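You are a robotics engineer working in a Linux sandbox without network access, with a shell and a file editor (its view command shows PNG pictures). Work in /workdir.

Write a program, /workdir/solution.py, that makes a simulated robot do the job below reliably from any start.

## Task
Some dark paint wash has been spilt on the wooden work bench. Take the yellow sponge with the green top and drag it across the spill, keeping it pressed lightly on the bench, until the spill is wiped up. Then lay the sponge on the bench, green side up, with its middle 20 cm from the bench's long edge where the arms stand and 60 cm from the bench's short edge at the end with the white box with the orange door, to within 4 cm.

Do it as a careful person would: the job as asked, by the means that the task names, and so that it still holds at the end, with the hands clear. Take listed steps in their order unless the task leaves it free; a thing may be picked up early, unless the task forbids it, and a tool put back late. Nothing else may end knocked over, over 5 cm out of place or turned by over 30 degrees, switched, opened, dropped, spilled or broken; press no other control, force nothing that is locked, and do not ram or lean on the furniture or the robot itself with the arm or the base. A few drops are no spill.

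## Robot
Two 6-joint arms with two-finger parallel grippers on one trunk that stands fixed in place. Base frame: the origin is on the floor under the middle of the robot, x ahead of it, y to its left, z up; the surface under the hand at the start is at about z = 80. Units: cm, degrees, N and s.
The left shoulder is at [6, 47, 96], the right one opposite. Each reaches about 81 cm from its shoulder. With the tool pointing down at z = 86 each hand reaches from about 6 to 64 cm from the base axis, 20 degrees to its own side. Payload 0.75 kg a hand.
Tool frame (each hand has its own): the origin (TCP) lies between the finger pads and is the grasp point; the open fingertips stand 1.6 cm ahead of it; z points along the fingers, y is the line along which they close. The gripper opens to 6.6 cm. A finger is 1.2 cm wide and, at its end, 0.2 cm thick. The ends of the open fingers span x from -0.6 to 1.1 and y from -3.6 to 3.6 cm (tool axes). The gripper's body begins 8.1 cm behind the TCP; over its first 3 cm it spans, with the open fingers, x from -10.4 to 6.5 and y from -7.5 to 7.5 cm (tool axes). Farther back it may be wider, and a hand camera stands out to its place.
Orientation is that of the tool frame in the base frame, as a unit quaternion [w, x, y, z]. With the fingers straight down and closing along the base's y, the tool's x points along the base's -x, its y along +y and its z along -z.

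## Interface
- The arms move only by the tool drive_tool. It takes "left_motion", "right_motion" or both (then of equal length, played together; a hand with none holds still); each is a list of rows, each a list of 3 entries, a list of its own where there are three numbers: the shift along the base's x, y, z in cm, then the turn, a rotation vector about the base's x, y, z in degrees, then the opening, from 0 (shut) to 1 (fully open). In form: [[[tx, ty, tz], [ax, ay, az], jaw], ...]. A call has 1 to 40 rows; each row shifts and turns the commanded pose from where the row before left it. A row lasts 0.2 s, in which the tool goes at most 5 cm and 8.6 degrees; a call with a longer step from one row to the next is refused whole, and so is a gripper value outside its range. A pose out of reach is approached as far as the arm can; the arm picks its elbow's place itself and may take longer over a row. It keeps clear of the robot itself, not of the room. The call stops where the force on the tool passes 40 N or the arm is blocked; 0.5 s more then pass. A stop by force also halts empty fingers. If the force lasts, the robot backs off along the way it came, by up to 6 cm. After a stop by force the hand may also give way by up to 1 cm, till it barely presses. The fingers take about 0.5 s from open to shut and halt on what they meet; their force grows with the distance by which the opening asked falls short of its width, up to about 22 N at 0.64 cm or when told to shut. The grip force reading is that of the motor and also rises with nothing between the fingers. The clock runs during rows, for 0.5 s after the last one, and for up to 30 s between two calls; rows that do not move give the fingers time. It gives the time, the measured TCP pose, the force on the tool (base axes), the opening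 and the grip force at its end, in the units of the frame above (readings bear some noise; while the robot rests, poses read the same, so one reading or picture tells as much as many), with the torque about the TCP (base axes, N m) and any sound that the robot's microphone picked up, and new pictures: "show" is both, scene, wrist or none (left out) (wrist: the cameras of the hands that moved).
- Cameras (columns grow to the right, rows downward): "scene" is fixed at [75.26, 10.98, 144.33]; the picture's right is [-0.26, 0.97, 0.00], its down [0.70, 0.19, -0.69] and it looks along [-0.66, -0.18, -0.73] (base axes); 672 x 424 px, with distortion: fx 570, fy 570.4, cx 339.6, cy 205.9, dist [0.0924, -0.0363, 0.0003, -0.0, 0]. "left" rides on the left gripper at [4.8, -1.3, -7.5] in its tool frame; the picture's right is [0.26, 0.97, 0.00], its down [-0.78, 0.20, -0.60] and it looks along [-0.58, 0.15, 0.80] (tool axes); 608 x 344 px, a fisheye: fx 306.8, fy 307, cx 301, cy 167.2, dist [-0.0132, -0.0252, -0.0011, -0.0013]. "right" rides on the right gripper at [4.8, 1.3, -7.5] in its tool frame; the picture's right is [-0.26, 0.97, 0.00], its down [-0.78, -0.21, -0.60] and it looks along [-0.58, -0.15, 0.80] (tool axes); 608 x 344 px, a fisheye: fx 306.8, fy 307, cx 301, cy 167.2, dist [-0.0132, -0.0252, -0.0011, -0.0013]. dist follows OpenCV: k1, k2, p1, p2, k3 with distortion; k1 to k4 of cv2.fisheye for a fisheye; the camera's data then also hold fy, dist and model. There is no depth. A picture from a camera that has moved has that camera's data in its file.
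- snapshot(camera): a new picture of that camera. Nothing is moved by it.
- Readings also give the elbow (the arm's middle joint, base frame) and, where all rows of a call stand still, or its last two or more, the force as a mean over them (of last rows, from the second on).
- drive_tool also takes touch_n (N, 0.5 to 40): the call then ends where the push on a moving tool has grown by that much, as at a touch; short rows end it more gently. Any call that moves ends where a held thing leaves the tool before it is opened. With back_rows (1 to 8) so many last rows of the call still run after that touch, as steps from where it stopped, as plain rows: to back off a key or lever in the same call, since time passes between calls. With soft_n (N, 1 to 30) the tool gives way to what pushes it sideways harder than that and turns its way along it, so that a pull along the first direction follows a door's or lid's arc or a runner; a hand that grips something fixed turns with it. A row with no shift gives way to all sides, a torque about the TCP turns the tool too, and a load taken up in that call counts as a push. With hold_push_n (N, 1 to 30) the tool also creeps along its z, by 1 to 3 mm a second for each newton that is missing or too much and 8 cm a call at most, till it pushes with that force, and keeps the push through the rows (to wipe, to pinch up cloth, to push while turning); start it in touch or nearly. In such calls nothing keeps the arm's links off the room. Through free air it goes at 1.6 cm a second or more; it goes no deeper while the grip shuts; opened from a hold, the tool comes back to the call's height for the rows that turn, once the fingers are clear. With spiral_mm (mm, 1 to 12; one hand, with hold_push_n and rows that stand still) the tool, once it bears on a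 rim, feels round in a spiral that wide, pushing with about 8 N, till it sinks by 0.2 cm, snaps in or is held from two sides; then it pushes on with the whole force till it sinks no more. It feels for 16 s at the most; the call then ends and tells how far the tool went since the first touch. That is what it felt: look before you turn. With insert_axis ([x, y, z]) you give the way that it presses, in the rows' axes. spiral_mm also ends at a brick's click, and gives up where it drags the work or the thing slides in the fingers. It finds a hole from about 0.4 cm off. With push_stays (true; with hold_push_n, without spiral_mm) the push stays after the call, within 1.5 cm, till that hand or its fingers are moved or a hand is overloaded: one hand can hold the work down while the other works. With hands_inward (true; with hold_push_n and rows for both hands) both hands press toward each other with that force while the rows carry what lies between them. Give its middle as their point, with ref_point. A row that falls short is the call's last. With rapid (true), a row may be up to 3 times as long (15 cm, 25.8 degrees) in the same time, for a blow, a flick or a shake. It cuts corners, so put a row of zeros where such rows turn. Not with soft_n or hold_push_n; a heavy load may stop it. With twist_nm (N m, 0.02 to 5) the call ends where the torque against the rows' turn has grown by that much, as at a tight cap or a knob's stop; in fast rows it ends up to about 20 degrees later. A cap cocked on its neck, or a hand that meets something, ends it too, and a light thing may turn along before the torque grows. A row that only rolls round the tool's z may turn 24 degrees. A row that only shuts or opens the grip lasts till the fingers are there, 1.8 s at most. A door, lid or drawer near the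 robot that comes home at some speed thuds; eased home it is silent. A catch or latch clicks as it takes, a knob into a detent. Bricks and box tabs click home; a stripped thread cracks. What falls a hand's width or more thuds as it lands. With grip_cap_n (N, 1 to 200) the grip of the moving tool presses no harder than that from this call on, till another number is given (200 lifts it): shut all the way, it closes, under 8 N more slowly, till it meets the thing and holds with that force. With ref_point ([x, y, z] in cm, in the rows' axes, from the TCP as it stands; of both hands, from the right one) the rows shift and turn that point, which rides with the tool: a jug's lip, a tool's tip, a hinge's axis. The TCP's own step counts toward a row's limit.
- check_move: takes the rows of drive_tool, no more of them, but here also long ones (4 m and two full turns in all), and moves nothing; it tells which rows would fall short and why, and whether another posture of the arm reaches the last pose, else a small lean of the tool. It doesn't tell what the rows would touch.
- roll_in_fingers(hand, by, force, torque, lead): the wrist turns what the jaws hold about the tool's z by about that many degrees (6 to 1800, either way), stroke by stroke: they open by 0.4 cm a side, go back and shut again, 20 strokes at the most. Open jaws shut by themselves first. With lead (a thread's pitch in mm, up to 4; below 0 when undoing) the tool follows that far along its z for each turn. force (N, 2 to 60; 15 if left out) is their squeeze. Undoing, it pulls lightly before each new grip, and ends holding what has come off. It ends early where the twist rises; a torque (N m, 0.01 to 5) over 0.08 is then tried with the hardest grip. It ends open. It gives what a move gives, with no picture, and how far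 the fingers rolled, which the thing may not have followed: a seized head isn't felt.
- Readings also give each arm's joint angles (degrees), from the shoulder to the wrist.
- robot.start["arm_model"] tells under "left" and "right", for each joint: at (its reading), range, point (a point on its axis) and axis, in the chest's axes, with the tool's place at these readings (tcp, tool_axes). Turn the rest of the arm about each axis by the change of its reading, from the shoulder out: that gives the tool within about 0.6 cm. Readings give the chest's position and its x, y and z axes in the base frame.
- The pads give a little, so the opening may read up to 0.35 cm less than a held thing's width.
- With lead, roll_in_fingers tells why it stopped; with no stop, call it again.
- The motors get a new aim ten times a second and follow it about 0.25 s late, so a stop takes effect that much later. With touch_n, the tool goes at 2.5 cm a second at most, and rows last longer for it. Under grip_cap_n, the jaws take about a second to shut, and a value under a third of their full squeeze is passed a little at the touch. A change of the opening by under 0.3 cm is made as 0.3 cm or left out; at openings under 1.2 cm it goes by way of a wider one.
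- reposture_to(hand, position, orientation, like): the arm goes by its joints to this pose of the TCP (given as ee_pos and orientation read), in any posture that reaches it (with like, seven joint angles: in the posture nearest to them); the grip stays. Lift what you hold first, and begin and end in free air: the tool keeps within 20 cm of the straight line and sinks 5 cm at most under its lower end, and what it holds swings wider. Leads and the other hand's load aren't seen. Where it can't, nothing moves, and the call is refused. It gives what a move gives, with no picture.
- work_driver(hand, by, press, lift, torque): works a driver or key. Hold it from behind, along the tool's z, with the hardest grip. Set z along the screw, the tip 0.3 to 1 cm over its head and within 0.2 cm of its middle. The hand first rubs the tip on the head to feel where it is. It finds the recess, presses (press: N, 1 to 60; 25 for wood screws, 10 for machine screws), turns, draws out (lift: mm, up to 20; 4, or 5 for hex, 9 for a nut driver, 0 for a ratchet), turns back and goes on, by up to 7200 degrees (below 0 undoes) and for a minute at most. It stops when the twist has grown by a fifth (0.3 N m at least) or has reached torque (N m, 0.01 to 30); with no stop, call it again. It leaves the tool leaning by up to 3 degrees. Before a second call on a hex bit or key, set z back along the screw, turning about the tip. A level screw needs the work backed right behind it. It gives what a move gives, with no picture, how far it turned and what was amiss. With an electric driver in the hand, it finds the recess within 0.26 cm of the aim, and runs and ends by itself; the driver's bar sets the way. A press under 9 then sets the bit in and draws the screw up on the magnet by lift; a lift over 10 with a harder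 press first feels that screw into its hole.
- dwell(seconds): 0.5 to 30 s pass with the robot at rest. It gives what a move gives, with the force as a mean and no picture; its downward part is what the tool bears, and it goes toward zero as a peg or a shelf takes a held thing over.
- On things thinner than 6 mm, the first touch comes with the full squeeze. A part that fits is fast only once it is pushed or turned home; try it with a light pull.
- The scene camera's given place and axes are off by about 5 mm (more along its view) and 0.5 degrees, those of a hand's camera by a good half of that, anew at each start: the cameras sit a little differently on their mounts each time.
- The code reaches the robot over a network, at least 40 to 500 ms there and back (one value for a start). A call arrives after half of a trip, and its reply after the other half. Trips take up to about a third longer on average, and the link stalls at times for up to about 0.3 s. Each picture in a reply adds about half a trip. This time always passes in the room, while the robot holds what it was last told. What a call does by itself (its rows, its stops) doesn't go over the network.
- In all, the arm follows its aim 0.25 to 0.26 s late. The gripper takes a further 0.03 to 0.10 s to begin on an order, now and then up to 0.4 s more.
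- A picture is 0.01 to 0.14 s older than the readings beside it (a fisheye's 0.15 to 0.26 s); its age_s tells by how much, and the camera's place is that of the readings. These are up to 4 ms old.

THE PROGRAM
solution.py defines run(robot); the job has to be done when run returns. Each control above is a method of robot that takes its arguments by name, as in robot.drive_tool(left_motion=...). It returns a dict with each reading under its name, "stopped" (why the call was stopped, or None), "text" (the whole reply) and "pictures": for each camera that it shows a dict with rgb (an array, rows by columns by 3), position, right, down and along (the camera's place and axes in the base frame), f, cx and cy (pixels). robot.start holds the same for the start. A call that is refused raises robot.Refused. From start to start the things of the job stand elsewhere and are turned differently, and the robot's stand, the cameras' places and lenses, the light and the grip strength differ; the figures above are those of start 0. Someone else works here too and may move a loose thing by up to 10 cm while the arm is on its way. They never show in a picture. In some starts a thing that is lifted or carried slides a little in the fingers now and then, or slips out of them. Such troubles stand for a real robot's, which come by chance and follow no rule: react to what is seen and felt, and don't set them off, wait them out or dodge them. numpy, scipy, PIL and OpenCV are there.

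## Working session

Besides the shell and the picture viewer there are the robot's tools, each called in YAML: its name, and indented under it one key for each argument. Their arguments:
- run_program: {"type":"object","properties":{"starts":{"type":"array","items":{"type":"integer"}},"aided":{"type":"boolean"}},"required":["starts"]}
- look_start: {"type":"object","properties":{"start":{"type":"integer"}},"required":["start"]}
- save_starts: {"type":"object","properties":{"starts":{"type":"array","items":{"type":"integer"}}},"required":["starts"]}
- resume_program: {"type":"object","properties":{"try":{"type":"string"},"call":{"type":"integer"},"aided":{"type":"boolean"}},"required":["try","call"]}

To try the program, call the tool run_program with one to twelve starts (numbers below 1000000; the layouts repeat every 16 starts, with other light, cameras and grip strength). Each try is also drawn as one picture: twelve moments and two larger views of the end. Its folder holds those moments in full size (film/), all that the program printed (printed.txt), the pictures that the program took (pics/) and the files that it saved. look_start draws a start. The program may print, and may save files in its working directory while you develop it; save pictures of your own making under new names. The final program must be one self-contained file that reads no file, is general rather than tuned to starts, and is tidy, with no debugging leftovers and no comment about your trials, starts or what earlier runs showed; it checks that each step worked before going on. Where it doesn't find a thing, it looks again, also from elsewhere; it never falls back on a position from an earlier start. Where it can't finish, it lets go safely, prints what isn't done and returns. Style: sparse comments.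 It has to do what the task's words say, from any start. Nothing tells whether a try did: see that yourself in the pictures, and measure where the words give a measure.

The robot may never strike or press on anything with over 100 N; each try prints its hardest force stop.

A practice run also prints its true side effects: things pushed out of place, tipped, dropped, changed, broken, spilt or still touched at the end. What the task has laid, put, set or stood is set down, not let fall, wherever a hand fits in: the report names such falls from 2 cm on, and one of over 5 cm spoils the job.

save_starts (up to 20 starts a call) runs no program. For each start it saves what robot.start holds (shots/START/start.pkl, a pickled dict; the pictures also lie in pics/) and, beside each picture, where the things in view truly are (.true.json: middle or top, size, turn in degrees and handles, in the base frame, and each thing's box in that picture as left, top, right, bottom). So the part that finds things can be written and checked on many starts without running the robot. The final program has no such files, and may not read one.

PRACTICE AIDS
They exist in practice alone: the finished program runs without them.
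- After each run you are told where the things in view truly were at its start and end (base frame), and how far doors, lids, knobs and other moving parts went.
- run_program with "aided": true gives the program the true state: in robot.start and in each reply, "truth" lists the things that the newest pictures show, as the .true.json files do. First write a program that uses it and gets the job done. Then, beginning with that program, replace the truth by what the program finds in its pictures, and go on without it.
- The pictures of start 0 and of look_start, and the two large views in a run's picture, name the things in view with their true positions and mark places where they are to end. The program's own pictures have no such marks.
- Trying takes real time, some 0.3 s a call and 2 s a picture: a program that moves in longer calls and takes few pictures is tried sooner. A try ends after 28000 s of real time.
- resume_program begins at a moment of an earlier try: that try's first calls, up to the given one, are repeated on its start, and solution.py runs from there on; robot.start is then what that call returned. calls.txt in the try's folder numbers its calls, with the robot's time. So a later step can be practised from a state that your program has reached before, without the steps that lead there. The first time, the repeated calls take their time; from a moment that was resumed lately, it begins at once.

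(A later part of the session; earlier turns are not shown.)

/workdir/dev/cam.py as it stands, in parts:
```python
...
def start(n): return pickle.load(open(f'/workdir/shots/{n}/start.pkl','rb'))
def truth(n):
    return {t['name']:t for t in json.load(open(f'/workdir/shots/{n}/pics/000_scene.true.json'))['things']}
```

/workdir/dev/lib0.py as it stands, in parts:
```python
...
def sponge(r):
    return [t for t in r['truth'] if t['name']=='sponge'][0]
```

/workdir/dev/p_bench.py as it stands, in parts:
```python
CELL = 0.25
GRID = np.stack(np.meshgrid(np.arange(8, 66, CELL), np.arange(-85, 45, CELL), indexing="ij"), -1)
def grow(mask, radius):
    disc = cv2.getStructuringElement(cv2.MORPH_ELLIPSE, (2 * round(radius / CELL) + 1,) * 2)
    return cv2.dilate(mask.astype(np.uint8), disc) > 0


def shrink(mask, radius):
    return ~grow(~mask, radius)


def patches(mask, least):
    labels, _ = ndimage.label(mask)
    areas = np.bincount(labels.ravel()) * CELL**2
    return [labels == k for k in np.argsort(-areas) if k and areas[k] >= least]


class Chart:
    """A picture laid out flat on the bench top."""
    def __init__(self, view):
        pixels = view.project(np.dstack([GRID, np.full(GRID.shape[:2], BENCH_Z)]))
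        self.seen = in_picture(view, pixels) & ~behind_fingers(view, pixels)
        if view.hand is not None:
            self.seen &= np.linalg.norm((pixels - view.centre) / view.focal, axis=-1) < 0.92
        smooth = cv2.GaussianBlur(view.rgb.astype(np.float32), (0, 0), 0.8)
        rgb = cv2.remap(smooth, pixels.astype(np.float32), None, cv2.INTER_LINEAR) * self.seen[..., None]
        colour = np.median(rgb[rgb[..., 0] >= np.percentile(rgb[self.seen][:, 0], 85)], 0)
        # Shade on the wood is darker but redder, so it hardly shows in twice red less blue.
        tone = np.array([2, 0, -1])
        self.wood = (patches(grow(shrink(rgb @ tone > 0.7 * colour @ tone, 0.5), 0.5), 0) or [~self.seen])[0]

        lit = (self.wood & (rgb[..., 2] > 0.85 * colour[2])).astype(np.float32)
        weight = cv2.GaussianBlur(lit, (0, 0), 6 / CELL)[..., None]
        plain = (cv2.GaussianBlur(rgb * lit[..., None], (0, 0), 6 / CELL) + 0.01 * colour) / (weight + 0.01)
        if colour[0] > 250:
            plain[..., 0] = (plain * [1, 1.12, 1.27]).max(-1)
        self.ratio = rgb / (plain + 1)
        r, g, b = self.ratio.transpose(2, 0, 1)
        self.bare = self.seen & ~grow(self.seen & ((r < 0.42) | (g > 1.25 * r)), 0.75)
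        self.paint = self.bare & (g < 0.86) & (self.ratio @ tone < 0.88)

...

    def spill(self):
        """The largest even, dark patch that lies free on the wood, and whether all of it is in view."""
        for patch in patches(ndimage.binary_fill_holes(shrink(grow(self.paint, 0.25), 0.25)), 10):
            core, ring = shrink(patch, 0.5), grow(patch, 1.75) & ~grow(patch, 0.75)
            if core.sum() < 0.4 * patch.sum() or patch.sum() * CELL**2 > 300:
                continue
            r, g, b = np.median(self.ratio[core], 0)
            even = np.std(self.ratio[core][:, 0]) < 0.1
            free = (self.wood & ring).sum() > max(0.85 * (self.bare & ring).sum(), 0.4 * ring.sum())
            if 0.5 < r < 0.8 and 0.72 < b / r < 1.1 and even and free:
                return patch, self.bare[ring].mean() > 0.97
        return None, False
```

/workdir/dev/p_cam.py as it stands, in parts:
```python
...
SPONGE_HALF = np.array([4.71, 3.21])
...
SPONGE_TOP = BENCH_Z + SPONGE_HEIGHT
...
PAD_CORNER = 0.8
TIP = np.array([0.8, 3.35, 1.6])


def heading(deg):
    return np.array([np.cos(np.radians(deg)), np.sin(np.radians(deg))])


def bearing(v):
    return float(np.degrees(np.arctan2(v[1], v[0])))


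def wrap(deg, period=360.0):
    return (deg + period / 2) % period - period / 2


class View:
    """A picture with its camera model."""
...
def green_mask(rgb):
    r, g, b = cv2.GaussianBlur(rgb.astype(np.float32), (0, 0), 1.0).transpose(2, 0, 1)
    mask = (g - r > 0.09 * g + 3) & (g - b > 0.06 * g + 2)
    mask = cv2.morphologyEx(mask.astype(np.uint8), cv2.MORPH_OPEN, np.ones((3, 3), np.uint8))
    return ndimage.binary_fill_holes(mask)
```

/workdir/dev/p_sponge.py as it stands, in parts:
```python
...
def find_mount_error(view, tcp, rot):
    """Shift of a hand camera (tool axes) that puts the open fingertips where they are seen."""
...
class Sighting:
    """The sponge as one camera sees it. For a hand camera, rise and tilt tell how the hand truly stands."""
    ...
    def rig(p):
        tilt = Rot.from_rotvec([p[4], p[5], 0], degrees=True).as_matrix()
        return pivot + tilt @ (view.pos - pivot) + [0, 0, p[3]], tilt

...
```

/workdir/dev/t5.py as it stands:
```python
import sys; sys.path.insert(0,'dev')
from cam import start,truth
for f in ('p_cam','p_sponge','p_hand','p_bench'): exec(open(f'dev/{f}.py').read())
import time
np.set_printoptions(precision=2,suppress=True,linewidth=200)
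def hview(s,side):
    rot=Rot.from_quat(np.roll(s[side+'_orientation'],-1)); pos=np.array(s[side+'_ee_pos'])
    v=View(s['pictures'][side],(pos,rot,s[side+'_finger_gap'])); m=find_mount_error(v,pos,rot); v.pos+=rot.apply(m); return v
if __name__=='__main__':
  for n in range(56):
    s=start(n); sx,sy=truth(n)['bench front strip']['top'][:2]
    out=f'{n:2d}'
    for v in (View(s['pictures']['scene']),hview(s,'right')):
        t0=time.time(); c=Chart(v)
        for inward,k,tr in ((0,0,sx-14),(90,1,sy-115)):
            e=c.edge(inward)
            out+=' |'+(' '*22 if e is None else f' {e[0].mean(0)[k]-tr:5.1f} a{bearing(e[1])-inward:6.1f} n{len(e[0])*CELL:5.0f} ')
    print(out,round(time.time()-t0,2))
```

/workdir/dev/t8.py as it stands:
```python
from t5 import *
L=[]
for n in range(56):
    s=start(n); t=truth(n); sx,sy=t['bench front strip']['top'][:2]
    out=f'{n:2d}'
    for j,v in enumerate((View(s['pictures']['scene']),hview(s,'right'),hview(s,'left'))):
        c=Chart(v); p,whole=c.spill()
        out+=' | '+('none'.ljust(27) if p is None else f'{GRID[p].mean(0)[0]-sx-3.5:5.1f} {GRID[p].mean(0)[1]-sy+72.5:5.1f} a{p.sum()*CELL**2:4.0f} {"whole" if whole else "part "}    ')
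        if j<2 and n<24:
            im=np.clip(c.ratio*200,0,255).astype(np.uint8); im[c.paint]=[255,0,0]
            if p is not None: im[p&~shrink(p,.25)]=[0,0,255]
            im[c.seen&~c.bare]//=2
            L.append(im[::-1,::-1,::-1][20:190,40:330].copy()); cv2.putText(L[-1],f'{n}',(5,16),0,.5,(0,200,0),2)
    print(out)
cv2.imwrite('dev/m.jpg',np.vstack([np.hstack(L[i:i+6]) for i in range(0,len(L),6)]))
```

```bash
cd /workdir; python - <<'E'
s=open('dev/p_bench.py').read()
s=s.replace("        if colour[0] > 250:\n","        if colour[1] > 228:\n")
s=s.replace('''    def spill(self):
        """The largest even, dark patch that lies free on the wood, and whether all of it is in view."""
        for patch in patches(ndimage.binary_fill_holes(shrink(grow(self.paint, 0.25), 0.25)), 10):''','''    def spill(self, zone):
        """The largest even, dark patch that lies free on the wood, and whether all of it is in view."""
        for patch in patches(ndimage.binary_fill_holes(shrink(grow(self.paint & zone, 0.25), 0.25)), 18):''')
s=s.replace("grow(patch, 1.75) & ~grow(patch, 0.75)","grow(patch, 1.5) & ~grow(patch, 0.5)")
open('dev/p_bench.py','w').write(s)
s=open('dev/t8.py').read()
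s=s.replace("c.spill()","c.spill((GRID[...,0]>sx-12)&(GRID[...,1]>sy-112))")
open('dev/t8.py','w').write(s)
E
python dev/t8.py | awk '{ if ($3=="none" || $3>2.5 || $3<-2.5 || $0 ~ /\| +(none|[0-9][0-9]\.)[^|]*\|/ ) print }'
cat > dev/p_hand.py <<'E'


DOWN = Rot.from_matrix(np.diag([-1.0, 1.0, -1.0]))
WRIST = np.array([0.0, 0.0, -20.0])
ARM_LENGTH = 60.6


def attitude(yaw, lean=0.0, roll=0.0):
    """Tool orientation: fingers down, tipped forward along the heading yaw by lean."""
    return Rot.from_euler("ZXY", [yaw, roll, -lean], degrees=True) * DOWN


class Hand:
    def __init__(self, rig, side):
        self.rig, self.side = rig, side
        self.sign = 1 if side == "left" else -1
        self.shoulder = np.array(rig.state["arm_model"][side]["point"][1]) + rig.state["chest position"]
        self.jaw = 1.0
        self.mounts = []

    def read(self, name):
        return np.array(self.rig.state[f"{self.side}_{name}"], float)

    @property
    def pos(self):
        return self.read("ee_pos")

    @property
    def rot(self):
        return Rot.from_quat(np.roll(self.read("orientation"), -1))

    @property
    def gap(self):
        return float(self.read("finger_gap"))

    def outward(self, xy):
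        return bearing(np.array(xy[:2]) - self.shoulder[:2])

    def reaches(self, pos, rot):
        """Whether the arm gets there neither stretched out nor with its wrist straight."""
        span = pos + rot.apply(WRIST) - self.shoulder
        length = np.linalg.norm(span)
        if not 20 < length < ARM_LENGTH - 2:
            return False
        slope = np.arcsin(span[2] / length) - np.arccos(length / ARM_LENGTH)
        forearm = np.append(heading(bearing(span)) * np.cos(slope), np.sin(slope))
        return forearm @ rot.apply([0, 0, 1]) < np.cos(np.radians(12))

    def shift(self, shift=(0, 0, 0), turn=(0, 0, 0), speed=3.0, rows=1, **options):
        """Returns why the move was stopped, if it was."""
        count = int(np.ceil(max(rows, np.linalg.norm(shift) / speed, np.linalg.norm(turn) / 7.0)))
        row = [(np.array(shift, float) / count).tolist(), (np.array(turn, float) / count).tolist(), self.jaw]
        for left in range(count, 0, -40):
            self.rig.state = self.rig.robot.drive_tool(**{f"{self.side}_motion": [row] * min(left, 40)}, **options)
            if self.rig.state["stopped"]:
                return self.rig.state["stopped"]
        return None

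    def go(self, pos, rot=None, within=0.5, tries=3, speed=3.0, **options):
        """The joints lag and stick, so what the readings say is missing gets added on. The height may be left out."""
        for _ in range(tries):
            shift = np.append(pos, self.pos[len(pos):]) - self.pos
            turn = np.zeros(3) if rot is None else (rot * self.rot.inv()).as_rotvec(degrees=True)
            if np.linalg.norm(shift) < within and np.linalg.norm(turn) < 1 + 3 * within:
                break
            stopped = self.shift(shift, turn, speed, **options)
            if stopped:
                return stopped
        return None

    def rise_to(self, z, speed=2.0):
        for _ in range(5):
            if self.pos[2] > z - 0.3 or self.shift((0, 0, z + 0.3 - self.pos[2]), speed=speed):
                break

    def grip(self, jaw):
        self.jaw = jaw
        self.shift(rows=6)

    def park(self):
        if self.pos[2] < HOVER_Z:
            self.rise_to(HOVER_Z)
        self.go([29, 38 * self.sign, 100], attitude(0), within=3, tries=2, speed=4)

    def look(self, picture=None):
        picture = picture or self.rig.robot.snapshot(camera=self.side)["pictures"][self.side]
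        view = View(picture, (self.pos, self.rot, self.gap))
        if self.gap > 6.55 and len(self.mounts) < 7:
            mount = find_mount_error(view, self.pos, self.rot)
            if mount is not None:
                self.mounts.append(mount)
        if self.mounts:
            view.pos += self.rot.apply(np.median(self.mounts, 0))
        return view

    def look_at(self, xy):
        """A picture from above with that place between the fingers."""
        yaw, distance = self.outward(xy), np.linalg.norm(xy - self.shoulder[:2])
        stand = xy - max(8, distance - 52) * heading(yaw) + 2 * self.sign * heading(yaw - 90)
        self.go([*stand, 99], attitude(yaw), within=1.5, tries=2, speed=4)
        return self.look()
E
cat > dev/p_grasp.py <<'E'


class Lost(Exception):
    """The sponge is no longer held as it was."""


class Grasp:
    """One hand's hold on the sponge, across its width.

    The jaws open barely wider than the sponge. So the hand comes in rolled, lays its lower finger against one side,
    and rolls level while it nudges the sponge, which brings the other finger down just past the far side.
    """

    APPROACH = ((0, -3.3, 8), (14, -4.4, 3), (14, -4.2, 1))
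    HOOK = ((14, -3.2), (13, -2.6), (9, -2.3), (5, -2.0), (1, -1.8))
    DEPTH = 1.9

    def __init__(self, hand, seen, lean, middle):
        self.hand, self.seen, self.lean = hand, seen, lean
        outward = hand.outward(seen.xy)
        self.yaw = outward + wrap(seen.yaw - outward, 180)
        # The arm holds its height best going outward; the middle of the bench strip is the safest way to nudge.
        wanted = heading(outward) + [0.04 * (middle - seen.xy[0]), 0]
        self.low = 1 if wanted @ heading(self.yaw - 90) > 0 else -1
        self.tilt, self.ahead, self.rest = Rot.identity(), 0.7, SPONGE_TOP

    def pose(self, roll, across, height):
        """The pose with the lower fingertip that far across from the sponge's middle and that high over its top."""
        rot = attitude(self.yaw, self.lean, -self.low * roll)
        toe = np.append(self.seen.xy + self.low * heading(self.yaw - 90) * across, SPONGE_TOP + height - self.seen.rise)
        return toe - rot.apply(TOE * [1, self.low, 1]), self.seen.tilt.inv() * rot

    def toes(self):
        """Across and height, as in pose, of the lower and of the other fingertip."""
        tips = self.hand.pos + (self.seen.tilt * self.hand.rot).apply([TOE * [1, s * self.low, 1] for s in (1, -1)])
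        across = (tips[:, :2] - self.seen.xy) @ heading(self.yaw - 90) * self.low
        return across, tips[:, 2] + self.seen.rise - SPONGE_TOP

    def follow(self, shift, tilt=None):
        """Looks again; true if the sponge still lies about as before."""
        before, now = self.seen, find_sponge(self.hand.look(), 4.0 if tilt is None else 8.0)
        if now is None or (tilt and np.degrees((now.tilt * before.tilt.inv()).magnitude()) > tilt):
            return False
        turn = wrap(now.yaw - self.yaw, 180)
        self.seen, self.yaw = now, self.yaw + turn
        return np.linalg.norm(now.xy - before.xy) < shift and abs(turn) < 12

    def approach(self):
        for stage in self.APPROACH:
            high = stage[2] > 5
            if self.hand.go(*self.pose(*stage), within=0.5 if stage[2] > 2 else 0.25, tries=2, speed=3 if high else 2):
                return False
            if not self.follow(3.5 if high else 1.5):
                return False
        return True

    def straddle(self):
        hand = self.hand
        if hand.go(*self.pose(14, -4.0, -0.8), within=0.25, tries=2, speed=0.6) or not self.follow(1.0, tilt=5):
            return False
        for roll, across in self.HOOK:
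            if hand.go(*self.pose(roll, across, -0.8), within=0, tries=1, speed=0.3):
                return False
        for _ in range(5):
            if not self.follow(3.0, tilt=5):
                return False
            across, height = self.toes()
            if across[0] > -3.0 or across[1] < 3.0:
                return False
            if height.mean() < 0.3 - self.DEPTH:
                return True
            if hand.go(*self.pose(0, -3.2, max(height.mean() - 0.8, -self.DEPTH)), within=0, tries=1, speed=0.4):
                return False
        return False

    def shut(self):
        hand, seen = self.hand, self.seen
        spin = Rot.from_euler("z", hand.outward(hand.pos), degrees=True)
        self.tilt = spin.inv() * seen.tilt * spin
        self.ahead = (seen.xy - hand.pos[:2]) @ heading(self.yaw)
        self.lean = np.degrees(np.arcsin((seen.tilt * hand.rot).apply([0, 0, 1])[:2] @ heading(self.yaw)))
        self.rest = hand.pos[2]
        hand.grip(0.0)
        return self.holds() and green_mask(hand.look().rgb).mean() > 0.04

    def holds(self):
        return 2.3 < self.hand.gap < 4.6

    def pose_at(self, xy, yaw):
        """The pose in which the held sponge lies flat there. The hand's tilt error turns with the arm."""
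        spin = Rot.from_euler("z", self.hand.outward(xy), degrees=True)
        return xy - self.ahead * heading(yaw), spin * self.tilt.inv() * spin.inv() * attitude(yaw, self.lean)

    def reaches(self, xy, yaw):
        pos, rot = self.pose_at(xy, yaw)
        return self.hand.reaches(np.append(pos, SPONGE_TOP + 1), rot)

    def check(self, stopped=None):
        if stopped or not self.holds():
            raise Lost

    def lift(self):
        self.hand.rise_to(self.rest + 1.2, speed=1)
        self.check()

    def carry(self, xy, yaw):
        self.lift()
        pos, rot = self.pose_at(xy, yaw)
        if np.linalg.norm(pos - self.hand.pos[:2]) > 8 and abs(yaw - self.yaw) > 20:
            self.check(self.hand.go(0.65 * self.hand.pos[:2] + 0.35 * pos, tries=1, speed=2))
        self.check(self.hand.go(pos, rot, within=0.7, speed=2))
        self.yaw = yaw

    def press(self):
        """Lowers the sponge until it bears lightly on the bench."""
        for _ in range(4):
            z = self.hand.pos[2]
            self.check(self.hand.shift(rows=8, **PRESS))
            if self.hand.pos[2] < self.rest + 1.2 and z - self.hand.pos[2] < 0.3:
                break
        self.rest = self.hand.pos[2]

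    def drag(self, xy):
        self.check(self.hand.go(self.pose_at(xy, self.yaw)[0], within=0.8, tries=2, speed=1.5, **PRESS))

    def let_go(self):
        """Opens and draws the fingers up in steps; a sponge that clings to them is put down and shaken off."""
        hand = self.hand
        hand.shift((0, 0, 1.0), speed=1)
        hand.grip(1.0)
        rest = hand.pos[2]
        for twist in (3, -3, 5, -5, 0):
            for height in (1.2, 2.6):
                hand.rise_to(rest + height, speed=0.6)
                seen = find_sponge(hand.look(), 8.0)
                if seen is None or seen.rise < self.seen.rise - 0.6 - 0.2 * height:
                    break
            else:
                hand.rise_to(HOVER_Z)
                return
            hand.go([*hand.pos[:2], rest + 0.3], within=0.3, speed=0.6)
            hand.shift(np.append(0.15 * twist * heading(self.yaw + 90), 0), (0, 0, twist), speed=0.3)
        hand.rise_to(HOVER_Z, speed=0.6)
E
cat > dev/p_job.py <<'E'


class Stuck(Exception):
    """The job can't go on."""


class Job:
    def __init__(self, robot):
        self.robot, self.state = robot, robot.start
        self.left, self.right = Hand(self, "left"), Hand(self, "right")
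        self.grasp = None
        self.wiped = False

    def other(self, hand):
        return self.right if hand is self.left else self.left

    def scene(self):
        return View(self.robot.snapshot(camera="scene")["pictures"]["scene"])

    def find_bench(self):
        """Measures the corner at the box's end, which is the right one as seen from the arms' side."""
        pictures = self.robot.start["pictures"]
        charts = [Chart(View(pictures["scene"])), Chart(self.right.look(pictures["right"]))]
        long_edge, short_edge = (charts[0].edge(a) or charts[1].edge(a) for a in (0, 90))
        self.left.park()
        for stand in ([24, -30, 104], [30, -50, 104], [30, -68, 104], [38, -45, 108]):
            if long_edge and short_edge:
                break
            self.right.go(stand, attitude(0, -10), within=2, tries=2)
            chart = Chart(self.right.look())
            long_edge, short_edge = long_edge or chart.edge(0), short_edge or chart.edge(90)
        if not (long_edge and short_edge):
            raise Stuck("the bench's edges weren't found")

        # A hand's camera is true only close to its fingers, so the short edge is measured from right over it.
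        near = np.array([long_edge[0][:, 0].mean() + 11, short_edge[0][:, 1].mean()])
        for height in (96, 90, 90):
            self.right.go([near[0] - 2, near[1] + 2, height], attitude(0), within=1, tries=2, speed=4)
            edge = Chart(self.right.look()).edge(90)
            if edge:
                moved = edge[1] @ (edge[0].mean(0) - near) / edge[1][1]
                near[1] += moved
                if height < 95 and abs(moved) < 1.5:
                    break
        self.right.park()
        points, self.inward = Chart(self.scene()).edge(0) or long_edge
        self.along = heading(bearing(self.inward) + 90)
        self.corner = near + self.inward * (self.inward @ (points.mean(0) - near))
        self.goal = self.on_bench(*GOAL)

    def on_bench(self, from_long, from_short):
        return self.corner + from_long * self.inward + from_short * self.along

    def lookouts(self):
        """Pictures of the bench: from the scene camera, then from the hands at one place after another."""
        yield self.scene()
        for hand, ys in ((self.left, (28, 14, 2)), (self.right, (-8, -22, -36))):
            for y in ys:
                hand.go([self.corner[0] + 3, y, 104], attitude(0), within=2, tries=2, speed=4)
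                yield hand.look()
            hand.park()
            yield self.scene()

    def find_spill(self):
        zone = ((GRID - self.corner) @ self.inward > 2) & ((GRID - self.corner) @ self.along > 3)
        spill, whole = next((found for found in (Chart(v).spill(zone) for v in self.lookouts()) if found[0] is not None),
                            (None, False))
        if spill is None:
            raise Stuck("the spill wasn't found")
        if not whole:
            self.left.park()
            closer = Chart(self.right.look_at(GRID[spill].mean(0))).spill(grow(spill, 10))[0]
            spill = spill if closer is None else spill | closer
        self.spill = spill
        self.left.park()
        self.right.park()

    def find_sponge(self):
        seen = next(filter(None, map(find_sponge, self.lookouts())), None)
        if seen is None:
            raise Stuck("the sponge wasn't found lying green side up")
        return Sighting([*seen.xy, seen.yaw, 0, 0, 0])

    def strokes(self, hand):
        """The sponge's heading and its path: there and back over the spill, lane by lane, across the arm's direction."""
        points = GRID[self.spill]
        yaw = hand.outward(points.mean(0))
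        out, side = heading(yaw), heading(yaw + 90 * hand.sign)
        radii, spans = points @ out, points @ side
        spare = max(0, np.ptp(radii) / 2 + 1.8 - SPONGE_HALF[0])
        path = []
        for lane in (radii.min() + radii.max()) / 2 + np.linspace(-spare, spare, 1 + int(np.ceil(spare / 3))):
            end = spans[np.abs(radii - lane) < SPONGE_HALF[0] + 1].max() + 1
            path += [lane * out + span * side for span in (spans.min() - 3.5, end, spans.min() - 3.5)]
        return yaw, path

    def plan(self, seen):
        """The grasp that gets the most done with the least lean, whether it wipes, and where it lays the sponge."""
        options = []
        for hand in (self.left, self.right):
            yaw, path = self.strokes(hand)
            for lean in (0, 10, 15, 20, 25, 30):
                grasp = Grasp(hand, seen, lean, self.corner[0] + 15)
                if hand.reaches(*grasp.pose(0, -2, -1)) and hand.reaches(*grasp.pose(14, -4, 1)):
                    wipes = not self.wiped and all(grasp.reaches(xy, yaw) for xy in path)
                    lays = (wipes or self.wiped) and grasp.reaches(self.goal, hand.outward(self.goal))
                    options.append((bool(wipes), bool(lays), -lean, grasp))
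        if not options:
            raise Stuck("the sponge is out of reach")
        wipes, lays, _, grasp = max(options, key=lambda option: option[:3])
        return grasp, wipes, lays

    def between_hands(self):
        """A dry place that both hands reach well."""
        places = [self.on_bench(9, d) for d in range(10, 100, 2)]
        places = [p for p in places if self.wiped or np.linalg.norm(GRID[self.spill] - p, axis=1).min() > 8]
        return min(places, key=lambda p: max(np.linalg.norm(p - hand.shoulder[:2]) for hand in (self.left, self.right)))

    def wipe(self, grasp):
        yaw, path = self.strokes(grasp.hand)
        grasp.carry(path[0], yaw)
        grasp.press()
        for xy in path[1:]:
            grasp.drag(xy)
        grasp.rest = grasp.hand.pos[2]
        aside = GRID[self.spill].mean(0) + [0, 18 * grasp.hand.sign]
        grasp.carry(aside, grasp.hand.outward(aside))

    def inspect(self, hand):
        """Looks for paint that is left, with the scene camera and with the free hand."""
        charts = [Chart(self.scene()), Chart(hand.look_at(GRID[self.spill].mean(0)))]
        hand.park()
        left = [p for chart in charts for p in patches(chart.paint & grow(self.spill, 3.5), 0.3)]
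        in_view = (charts[0].bare | charts[1].bare)[self.spill].mean() > 0.95
        self.wiped = in_view and not left
        for patch in left:
            self.spill = self.spill | grow(patch, 1.0)

    def lay(self, grasp, xy):
        grasp.carry(xy, grasp.hand.outward(xy))
        grasp.press()
        grasp.drag(xy)
        self.release()

    def release(self):
        grasp, self.grasp = self.grasp, None
        if grasp is None:
            return
        if grasp.hand.gap > 1:
            grasp.hand.shift(rows=15, **PRESS)
            grasp.let_go()
        else:
            grasp.hand.rise_to(HOVER_Z)
            grasp.hand.grip(1.0)

    def work(self):
        self.find_bench()
        self.find_spill()
        seen = self.find_sponge()
        for _ in range(14):
            grasp, wipes, lays = self.plan(seen)
            hand = grasp.hand
            self.other(hand).park()
            if grasp.approach() and grasp.straddle():
                self.grasp = grasp
                try:
                    if not grasp.shut():
                        raise Lost
                    for _ in range(2 * wipes):
                        self.wipe(grasp)
                        self.inspect(self.other(hand))
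                        if self.wiped:
                            break
                    self.lay(grasp, self.goal if lays and self.wiped else self.between_hands())
                except Lost:
                    self.release()
            else:
                grasp.let_go()
            hand.park()
            seen = self.find_sponge()
            if self.wiped and np.linalg.norm(seen.xy - self.goal) < 3:
                return
        raise Stuck("the tries are used up")


def run(robot):
    job = Job(robot)
    try:
        job.work()
        print("Done: the spill is wiped up and the sponge lies at its place.")
    except (Stuck, robot.Refused) as trouble:
        job.release()
        print(f"Not done: {'' if job.wiped else 'wiping up the spill and '}laying the sponge at its place ({trouble}).")
    job.left.park()
    job.right.park()
E
python - <<'E'
s=open('/workdir/dev/p_cam.py').read()
s=s.replace("TIP = np.array([0.8, 3.35, 1.6])\n","""TIP = np.array([0.8, 3.35, 1.6])
TOE = np.array([0.6, 3.33, 1.6])
GOAL = (20.0, 60.0)
HOVER_Z = 92.0
PRESS = {"hold_push_n": 2, "insert_axis": [0, 0, -1]}
""")
open('/workdir/dev/p_cam.py','w').write(s)
E
cat > dev/dbg.py <<'E'


import pickle, traceback
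np.set_printoptions(precision=2,suppress=True,linewidth=220)
def angles(rot):
    yaw, roll, pitch = (rot * DOWN.inv()).as_euler("ZXY", degrees=True)
    return np.array([yaw, -pitch, roll])
class Spy:
    def __init__(s,robot): s.r=robot; s.start=robot.start; s.Refused=robot.Refused; s.log=[('start',{},robot.start)]; s.truth=None; s.n=0; s.see(robot.start)
    def see(s,r):
        s.truth=None
        for t in r.get('truth') or []:
            if t['name']=='sponge': s.truth=t
    def __getattr__(s,name):
        f=getattr(s.r,name)
        def g(**kw):
            r=f(**kw); s.n+=1; s.log.append((name,kw,r)); s.see(r)
            if name=='drive_tool':
                for k in ('left','right'):
                    if k+'_motion' in kw:
                        m=kw[k+'_motion']
                        print(f"    #{s.n} {r['time_s']:.0f}s {k[0]}{'P' if 'hold_push_n' in kw else ' '} d",np.sum([x[0] for x in m],0),'p',np.array(r[k+'_ee_pos']),angles(Rot.from_quat(np.roll(r[k+'_orientation'],-1))).round(1),'F',r[k+'_force'],'g',r[k+'_finger_gap'],r[k+'_gripper_force'],(r['stopped'] and 'STOP '+r['stopped']) or '')
            return r
        return g
    def save(s): pickle.dump(s.log,open('log.pkl','wb'))
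    def tr(s): return s.truth and (s.truth['centre'],s.truth['yaw'],s.truth['tilt'])
SPY=[None]
def _wrap(cls,name,after=None):
    f=getattr(cls,name)
    def g(self,*a,**k):
        print(f'> {name} at #{SPY[0].n}')
        r=f(self,*a,**k)
        print(f'< {name}',after(self,r) if after else r)
        return r
    setattr(cls,name,g)
_fs=find_sponge
def find_sponge(view,*a):
    s=_fs(view,*a)
    print(f'  #{SPY[0].n} see','scene' if view.hand is None else 'hand',s and (np.round(s.xy,2).tolist(),round(s.yaw,1),round(s.rise,2),s.tilt.as_rotvec(degrees=True)[:2].round(1).tolist()),'truth',SPY[0].tr())
    return s
_fo=Grasp.follow
def _follow(self,*a,**k):
    r=_fo(self,*a,**k); print('  follow',r,'toes',*self.toes(),'dyaw %.1f'%wrap(self.yaw-angles(self.seen.tilt*self.hand.rot)[0],180)); return r
Grasp.follow=_follow
_edge=Chart.edge
def _e(self,a):
    r=_edge(self,a); print('  edge',a,r and (r[0].mean(0),round(bearing(r[1]),1),len(r[0])*CELL)); return r
Chart.edge=_e
_wrap(Job,'find_bench',lambda s,r:(s.corner,s.goal))
_wrap(Job,'find_spill',lambda s,r:(GRID[s.spill].mean(0),s.spill.sum()*CELL**2))
_wrap(Job,'plan',lambda s,r:(r[0].hand.side,'lean',r[0].lean,'low',r[0].low,'yaw',round(r[0].yaw),r[1:]))
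_wrap(Job,'inspect',lambda s,r:(s.wiped,s.spill.sum()*CELL**2))
for n in ('wipe','lay','release'): _wrap(Job,n)
for n in ('approach','straddle','let_go'): _wrap(Grasp,n)
_wrap(Grasp,'shut',lambda s,r:(r,'ahead %.2f lean %.1f rest %.2f'%(s.ahead,s.lean,s.rest)))
_run=run
def run(robot):
    SPY[0]=robot=Spy(robot)
    try: _run(robot)
    except Exception: traceback.print_exc(); print(traceback.format_exc())
    finally: robot.save()
E
cat > build.sh <<'E'
#!/bin/sh
cd /workdir; cat dev/p_cam.py dev/p_sponge.py dev/p_bench.py dev/p_hand.py dev/p_grasp.py dev/p_job.py ${1:+dev/dbg.py} > solution.py; python -c "import solution"
E
mv build.sh dev/; sh dev/build.sh dbg; wc solution.py
```

```text
 0 |  -6.7  50.9 a  58 part      |  -0.8   1.7 a  54 whole     |   1.3  -1.4 a  59 part     
  801  3991 35524 solution.py
```

```bash
cd /workdir; python - <<'E'
s=open('dev/p_bench.py').read()
old=s[s.index("            core, ring = shrink(patch, 0.5)"):s.index("        return None, False")]
new='''            core, ring = shrink(patch, 0.5), grow(patch, 1.5) & ~grow(patch, 0.5)
            free = (self.wood & ring).sum() > max(0.85 * (self.bare & ring).sum(), 0.4 * ring.sum())
            if not free or core.sum() < 0.4 * patch.sum():
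                continue
            r, g, b = np.median(self.ratio[core], 0)
            even = np.std(self.ratio[core][:, 0]) < 0.1
            sharp = g < 0.85 * np.median(self.ratio[self.wood & ring][:, 1])
            if 0.45 < r < 0.8 and 0.65 < b / r < 1.1 and even and sharp:
                return patch, self.bare[ring].mean() > 0.97
'''
s=s.replace(old,new)
open('dev/p_bench.py','w').write(s)
E
python dev/t8.py | awk -F'|' '{split($2,a," "); split($3,b," "); split($4,c," "); if (a[1]=="none"||b[1]=="none"||a[1]^2+a[2]^2>9||b[1]^2+b[2]^2>16||(c[1]!="none"&&c[1]^2+c[2]^2>20)) print}'; sh dev/build.sh dbg
```

```text
(no output)
```

run_program:
  starts: [3,0]
  aided: true

```text
start 3: the program ran to its end; ended at 131 s after 89 calls; force stops 0; side effects: none; picture: runs/010_start3/film.png
truly, at the start (base frame, cm): sponge middle [37.5, 16.8, 81.6], turned -11.0 degrees; bench front strip top [35.0, 65.0, 80.0], turned -90.0 degrees; white brick panel middle [54.5, -1.0, 80.5], turned -88.0 degrees; miniature cushion middle [51.0, 22.5, 80.4], turned -86.0 degrees; miniature cushion middle [50.4, 32.4, 80.4], turned -122.0 degrees; grey brick panel middle [55.0, -14.5, 80.5], turned -93.0 degrees; miniature cushion middle [53.8, 26.6, 80.4], turned -55.0 degrees; miniature log middle [52.9, 16.0, 80.7], turned -90.0 degrees; miniature cushion middle [53.2, 35.8, 80.4], turned -78.0 degrees; miniature log middle [54.1, 11.2, 80.7], turned -90.0 degrees; miniature log middle [53.2, 12.9, 80.7], turned -90.0 degrees; miniature log middle [53.8, 14.8, 80.7], turned -90.0 degrees; log dish middle [53.5, 13.5, 80.7], turned -90.0 degrees; miniature potted palm middle [58.0, 30.0, 81.1], turned -70.0 degrees; miniature book middle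 [58.0, 24.0, 80.2], turned -105.0 degrees; miniature book middle [58.6, 21.3, 80.2], turned -80.0 degrees
truly, at the end (base frame, cm): sponge middle [40.7, 8.4, 81.6], turned -51.0 degrees; bench front strip top [35.0, 65.0, 80.0], turned -90.0 degrees; miniature cushion middle [50.4, 32.4, 80.4], turned -122.0 degrees; stirring stick middle [52.5, -31.0, 80.1], turned -84.0 degrees; mixing cup middle [55.0, -44.0, 82.5], turned -90.0 degrees; miniature cushion middle [53.2, 35.8, 80.4], turned -78.0 degrees; miniature cushion middle [51.0, 22.5, 80.4], turned -86.0 degrees; miniature cushion middle [53.8, 26.6, 80.4], turned -55.0 degrees; miniature potted palm middle [58.0, 30.0, 81.1], turned -70.0 degrees; blue glue brush middle [58.1, -26.8, 80.4], turned -92.0 degrees; miniature book middle [58.0, 24.0, 80.2], turned -105.0 degrees; miniature log middle [52.9, 16.0, 80.7], turned -90.0 degrees; red paint brush middle [61.4, -26.3, 80.4], turned -86.0 degrees; miniature console table middle [64.0, 35.0, 81.8], turned -88.0 degrees; grey brick panel middle [55.0, -14.5, 80.5], turned -93.0 degrees; miniature log middle [53.8, 14.8, 80.7], turned -90.0 degrees
 83.46] [-59.3  26.6  -4.1] F [-6.5, 17.5, -0.3] g 3.25 20.5 
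    #67 92s l  d [0.   0.   1.42] p [ 32.12 -12.67  83.75] [-59.3  25.5  -3.9] F [-3.5, 11.1, -3.6] g 3.25 20.5 
    #68 93s l  d [0.   0.   1.13] p [ 32.11 -12.79  84.49] [-59.4  25.1  -4. ] F [-2.6, 8.7, -7.0] g 3.25 20.2 
    #69 96s l  d [ 6.13 23.54  0.  ] p [38.02 10.35 85.55] [-48.4  27.8  -4.1] F [9.8, -12.2, -5.9] g 3.25 20.7 
< wipe None
> inspect at #69
    #71 99s r  d [ 2.35 25.83 -1.85] p [ 31.51 -12.5   98.74] [50.1  0.   0.1] F [-9.3, -14.1, -5.2] g 6.6 0.0 
    #73 102s r  d [ -2.51 -25.5    1.26] p [ 29.53 -37.44 100.01] [ 1.  -0.3 -0.5] F [12.0, 5.5, 0.9] g 6.6 0.2 
< inspect (True, np.float64(49.5))
> lay at #73
    #74 104s l  d [ 2.33 -1.88  0.  ] p [40.41  8.65 86.95] [-48.6  29.5  -3.5] F [-10.7, 10.5, 0.4] g 3.25 20.9 
    #75 106s lP d [0. 0. 0.] p [40.66  8.4  85.76] [-48.5  29.8  -3.5] F [-0.9, 0.3, 5.0] g 3.25 20.1 
    #76 108s lP d [0. 0. 0.] p [40.72  8.36 84.4 ] [-48.6  29.9  -3.5] F [2.6, -2.2, 5.7] g 3.25 20.7 
    #77 111s lP d [0. 0. 0.] p [40.78  8.31 83.38] [-48.5  30.2  -3.5] F [0.8, -1.6, 10.7] g 3.25 20.4 
    #78 113s lP d [0. 0. 0.] p [40.79  8.31 83.36] [-48.5  30.3  -3.5] F [-1.9, 0.0, 8.4] g 3.25 20.6 
> release at #78
    #79 117s lP d [0. 0. 0.] p [40.8   8.31 83.33] [-48.6  30.4  -3.4] F [0.6, -2.5, 7.5] g 3.25 21.4 
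> let_go at #79
    #80 118s l  d [0. 0. 1.] p [40.66  8.45 83.25] [-48.7  29.8  -3.1] F [0.7, -1.7, -1.3] g 3.25 20.9 
    #81 121s l  d [0. 0. 0.] p [40.61  8.51 83.24] [-48.4  29.6  -3.1] F [5.7, -5.3, -1.8] g 6.55 0.1 
    #82 122s l  d [0.  0.  1.5] p [40.15  8.93 83.26] [-48.6  27.5  -3.6] F [-0.9, -0.2, -9.6] g 6.55 0.1 
    #83 124s l  d [0.   0.   1.48] p [40.27  8.91 84.69] [-48.5  27.5  -3.7] F [0.7, -1.1, -9.1] g 6.55 0.0 
  #84 see hand ([40.74, 8.3], 131.1, -0.72, [3.7, 0.2]) truth ([40.7, 8.4, 81.6], -51.0, 0)
    #85 126s l  d [0.   0.   1.45] p [40.34  8.84 86.08] [-48.5  27.5  -3.7] F [-0.9, 0.8, -10.1] g 6.55 0.1 
  #86 see hand ([40.67, 8.33], 131.1, -0.74, [3.8, 0.2]) truth ([40.7, 8.4, 81.6], -51.0, 0)
    #87 128s l  d [0.   0.   6.22] p [40.58  8.69 92.29] [-48.3  27.5  -3.6] F [1.7, -0.5, -9.5] g 6.55 0.0 
< let_go None
< release None
< lay None
    #88 131s l  d [-11.58  29.31   7.71] p [ 29.34  37.47 102.32] [-0.7  1.9  0.4] F [9.6, -5.3, 2.6] g 6.55 0.0 
  #89 see scene ([40.0, 8.31], 129.5, 0.02, [0.1, 0.0]) truth ([40.7, 8.4, 81.6], -51.0, 0)
Done: the spill is wiped up and the sponge lies at its place.

start 0: the program ran to its end; ended at 142 s after 110 calls; force stops 0; side effects: none; picture: runs/010_start0/film.png
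truly, at the start (base frame, cm): sponge middle [39.5, 5.1, 81.6], turned 42.0 degrees; bench front strip top [35.0, 60.0, 80.0], turned -90.0 degrees; miniature cushion middle [51.0, 17.5, 80.4], turned -86.0 degrees; miniature log middle [52.9, 11.0, 80.7], turned -90.0 degrees; white brick panel middle [54.5, -6.0, 80.5], turned -88.0 degrees; miniature log middle [53.2, 7.9, 80.7], turned -90.0 degrees; miniature log middle [53.8, 9.8, 80.7], turned -90.0 degrees; log dish middle [53.5, 8.5, 80.7], turned -90.0 degrees; grey brick panel middle [55.0, -19.5, 80.5], turned -93.0 degrees; miniature log middle [54.1, 6.2, 80.7], turned -90.0 degrees; miniature cushion middle [50.4, 27.4, 80.4], turned -122.0 degrees; miniature cushion middle [53.8, 21.6, 80.4], turned -55.0 degrees; miniature book middle [58.0, 13.6, 80.2], turned -55.0 degrees; miniature book middle [58.0, 19.0, 80.2], turned -105.0 degrees; miniature book middle [58.6, 16.3, 80.2], turned -80.0 degrees; miniature potted palm middle [58.0, 25.0, 81.1], turned -70.0 degrees
truly, at the end (base frame, cm): sponge middle [40.8, 5.9, 81.6], turned 55.0 degrees; miniature cushion middle [50.4, 27.4, 80.4], turned -122.0 degrees; miniature cushion middle [53.2, 30.8, 80.4], turned -78.0 degrees; stirring stick middle [52.5, -36.0, 80.1], turned -84.0 degrees; mixing cup middle [55.0, -49.0, 82.5], turned -90.0 degrees; miniature cushion middle [53.8, 21.6, 80.4], turned -55.0 degrees; miniature cushion middle [51.0, 17.5, 80.4], turned -86.0 degrees; blue glue brush middle [58.1, -31.8, 80.4], turned -92.0 degrees; miniature potted palm middle [58.0, 25.0, 81.1], turned -70.0 degrees; grey brick panel middle [55.0, -19.5, 80.5], turned -93.0 degrees; red paint brush middle [61.4, -31.3, 80.4], turned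 -86.0 degrees; miniature console table middle [64.0, 30.0, 81.8], turned -88.0 degrees; miniature book middle [58.0, 19.0, 80.2], turned -105.0 degrees; miniature log middle [52.9, 11.0, 80.7], turned -90.0 degrees; brush water jar middle [66.0, -45.0, 84.2], turned -90.0 degrees; miniature book middle [58.6, 16.3, 80.2], turned -80.0 degrees
6  85.44] [27.  15.9  1.8] F [12.0, 6.7, -3.9] g 3.36 17.7 
    #88 106s r  d [-0.11 -0.73  0.  ] p [ 38.72 -30.54  85.52] [26.5 15.2  1.8] F [11.1, 6.4, -6.9] g 3.36 18.0 
< wipe None
> inspect at #88
    #90 109s l  d [  0.6  -37.59  -1.63] p [29.36  0.74 98.7 ] [-60.8  -0.3  -0.3] F [-10.9, 21.5, -7.9] g 6.61 0.1 
    #92 112s l  d [-0.36 37.26  1.3 ] p [ 29.17  37.35 100.05] [-0.7  0.3  0.3] F [11.5, -5.2, 1.0] g 6.61 0.0 
< inspect (True, np.float64(53.1875))
> lay at #92
    #93 114s r  d [ 0.73 12.76  0.  ] p [ 39.28 -18.13  85.9 ] [26.2 15.6  1.5] F [-10.0, -10.2, 0.1] g 3.36 18.1 
    #94 117s r  d [ 1.37 23.93  0.  ] p [41.05  5.83 85.61] [56.6 14.6  1.4] F [-18.4, -26.2, -1.9] g 3.36 17.8 
    #95 119s rP d [0. 0. 0.] p [41.1   6.03 84.05] [56.6 14.8  1.6] F [-0.3, -1.4, 5.3] g 3.36 17.5 
    #96 121s rP d [0. 0. 0.] p [41.2   6.14 83.89] [56.7 15.3  1.5] F [-5.5, -8.1, 4.6] g 3.36 18.1 
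    #97 123s rP d [0. 0. 0.] p [41.21  6.16 83.9 ] [56.7 15.3  1.5] F [0.8, -1.1, 2.5] g 3.36 17.6 
    #98 126s rP d [0. 0. 0.] p [41.21  6.18 83.89] [56.9 15.5  1.6] F [0.8, -0.8, 4.7] g 3.39 18.1 
> release at #98
    #99 129s rP d [0. 0. 0.] p [41.22  6.18 83.89] [56.9 15.6  1.5] F [0.1, -2.4, 4.6] g 3.36 18.0 
> let_go at #99
    #100 130s r  d [0. 0. 1.] p [40.97  5.88 84.06] [56.8 14.5  1.6] F [-17.3, -25.3, -1.8] g 3.36 18.3 
    #101 132s r  d [0. 0. 0.] p [40.95  5.89 84.05] [56.8 14.5  1.6] F [-6.0, -8.5, 1.2] g 6.58 0.0 
    #102 133s r  d [0.  0.  1.5] p [40.83  5.71 84.57] [56.8 13.6  1.5] F [-12.3, -18.8, -4.4] g 6.58 0.0 
    #103 134s r  d [0.   0.   0.98] p [40.92  5.87 85.91] [56.8 13.9  1.5] F [-14.7, -21.8, -3.8] g 6.58 0.1 
  #104 see hand ([40.85, 5.79], 57.3, -0.59, [-1.9, -1.9]) truth ([40.8, 5.9, 81.6], 55.0, 0)
    #105 136s r  d [0.   0.   1.04] p [40.99  6.04 87.42] [56.9 14.4  1.6] F [-18.8, -27.4, -3.2] g 6.58 0.0 
  #106 see hand ([40.86, 5.78], 57.4, -0.52, [-1.7, -2.1]) truth ([40.8, 5.9, 81.6], 55.0, 0)
    #107 137s r  d [0.   0.   4.88] p [40.94  5.92 92.6 ] [56.9 14.6  1.6] F [-9.6, -14.6, -0.6] g 6.58 0.1 
< let_go None
< release None
< lay None
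    #108 138s r  d [-11.94 -43.92   7.4 ] p [40.71  5.54 90.52] [56.1 12.1  1.7] F [14.3, 19.4, -0.9] g 6.58 0.2 
    #109 141s r  d [-11.71 -43.54   9.48] p [ 29.52 -37.63 102.92] [ 0.2  2.2 -0.6] F [10.4, 4.7, 3.5] g 6.58 0.0 
  #110 see scene ([40.58, 5.57], 54.8, -0.05, [0.0, -0.1]) truth ([40.8, 5.9, 81.6], 55.0, 0)
Done: the spill is wiped up and the sponge lies at its place.
```

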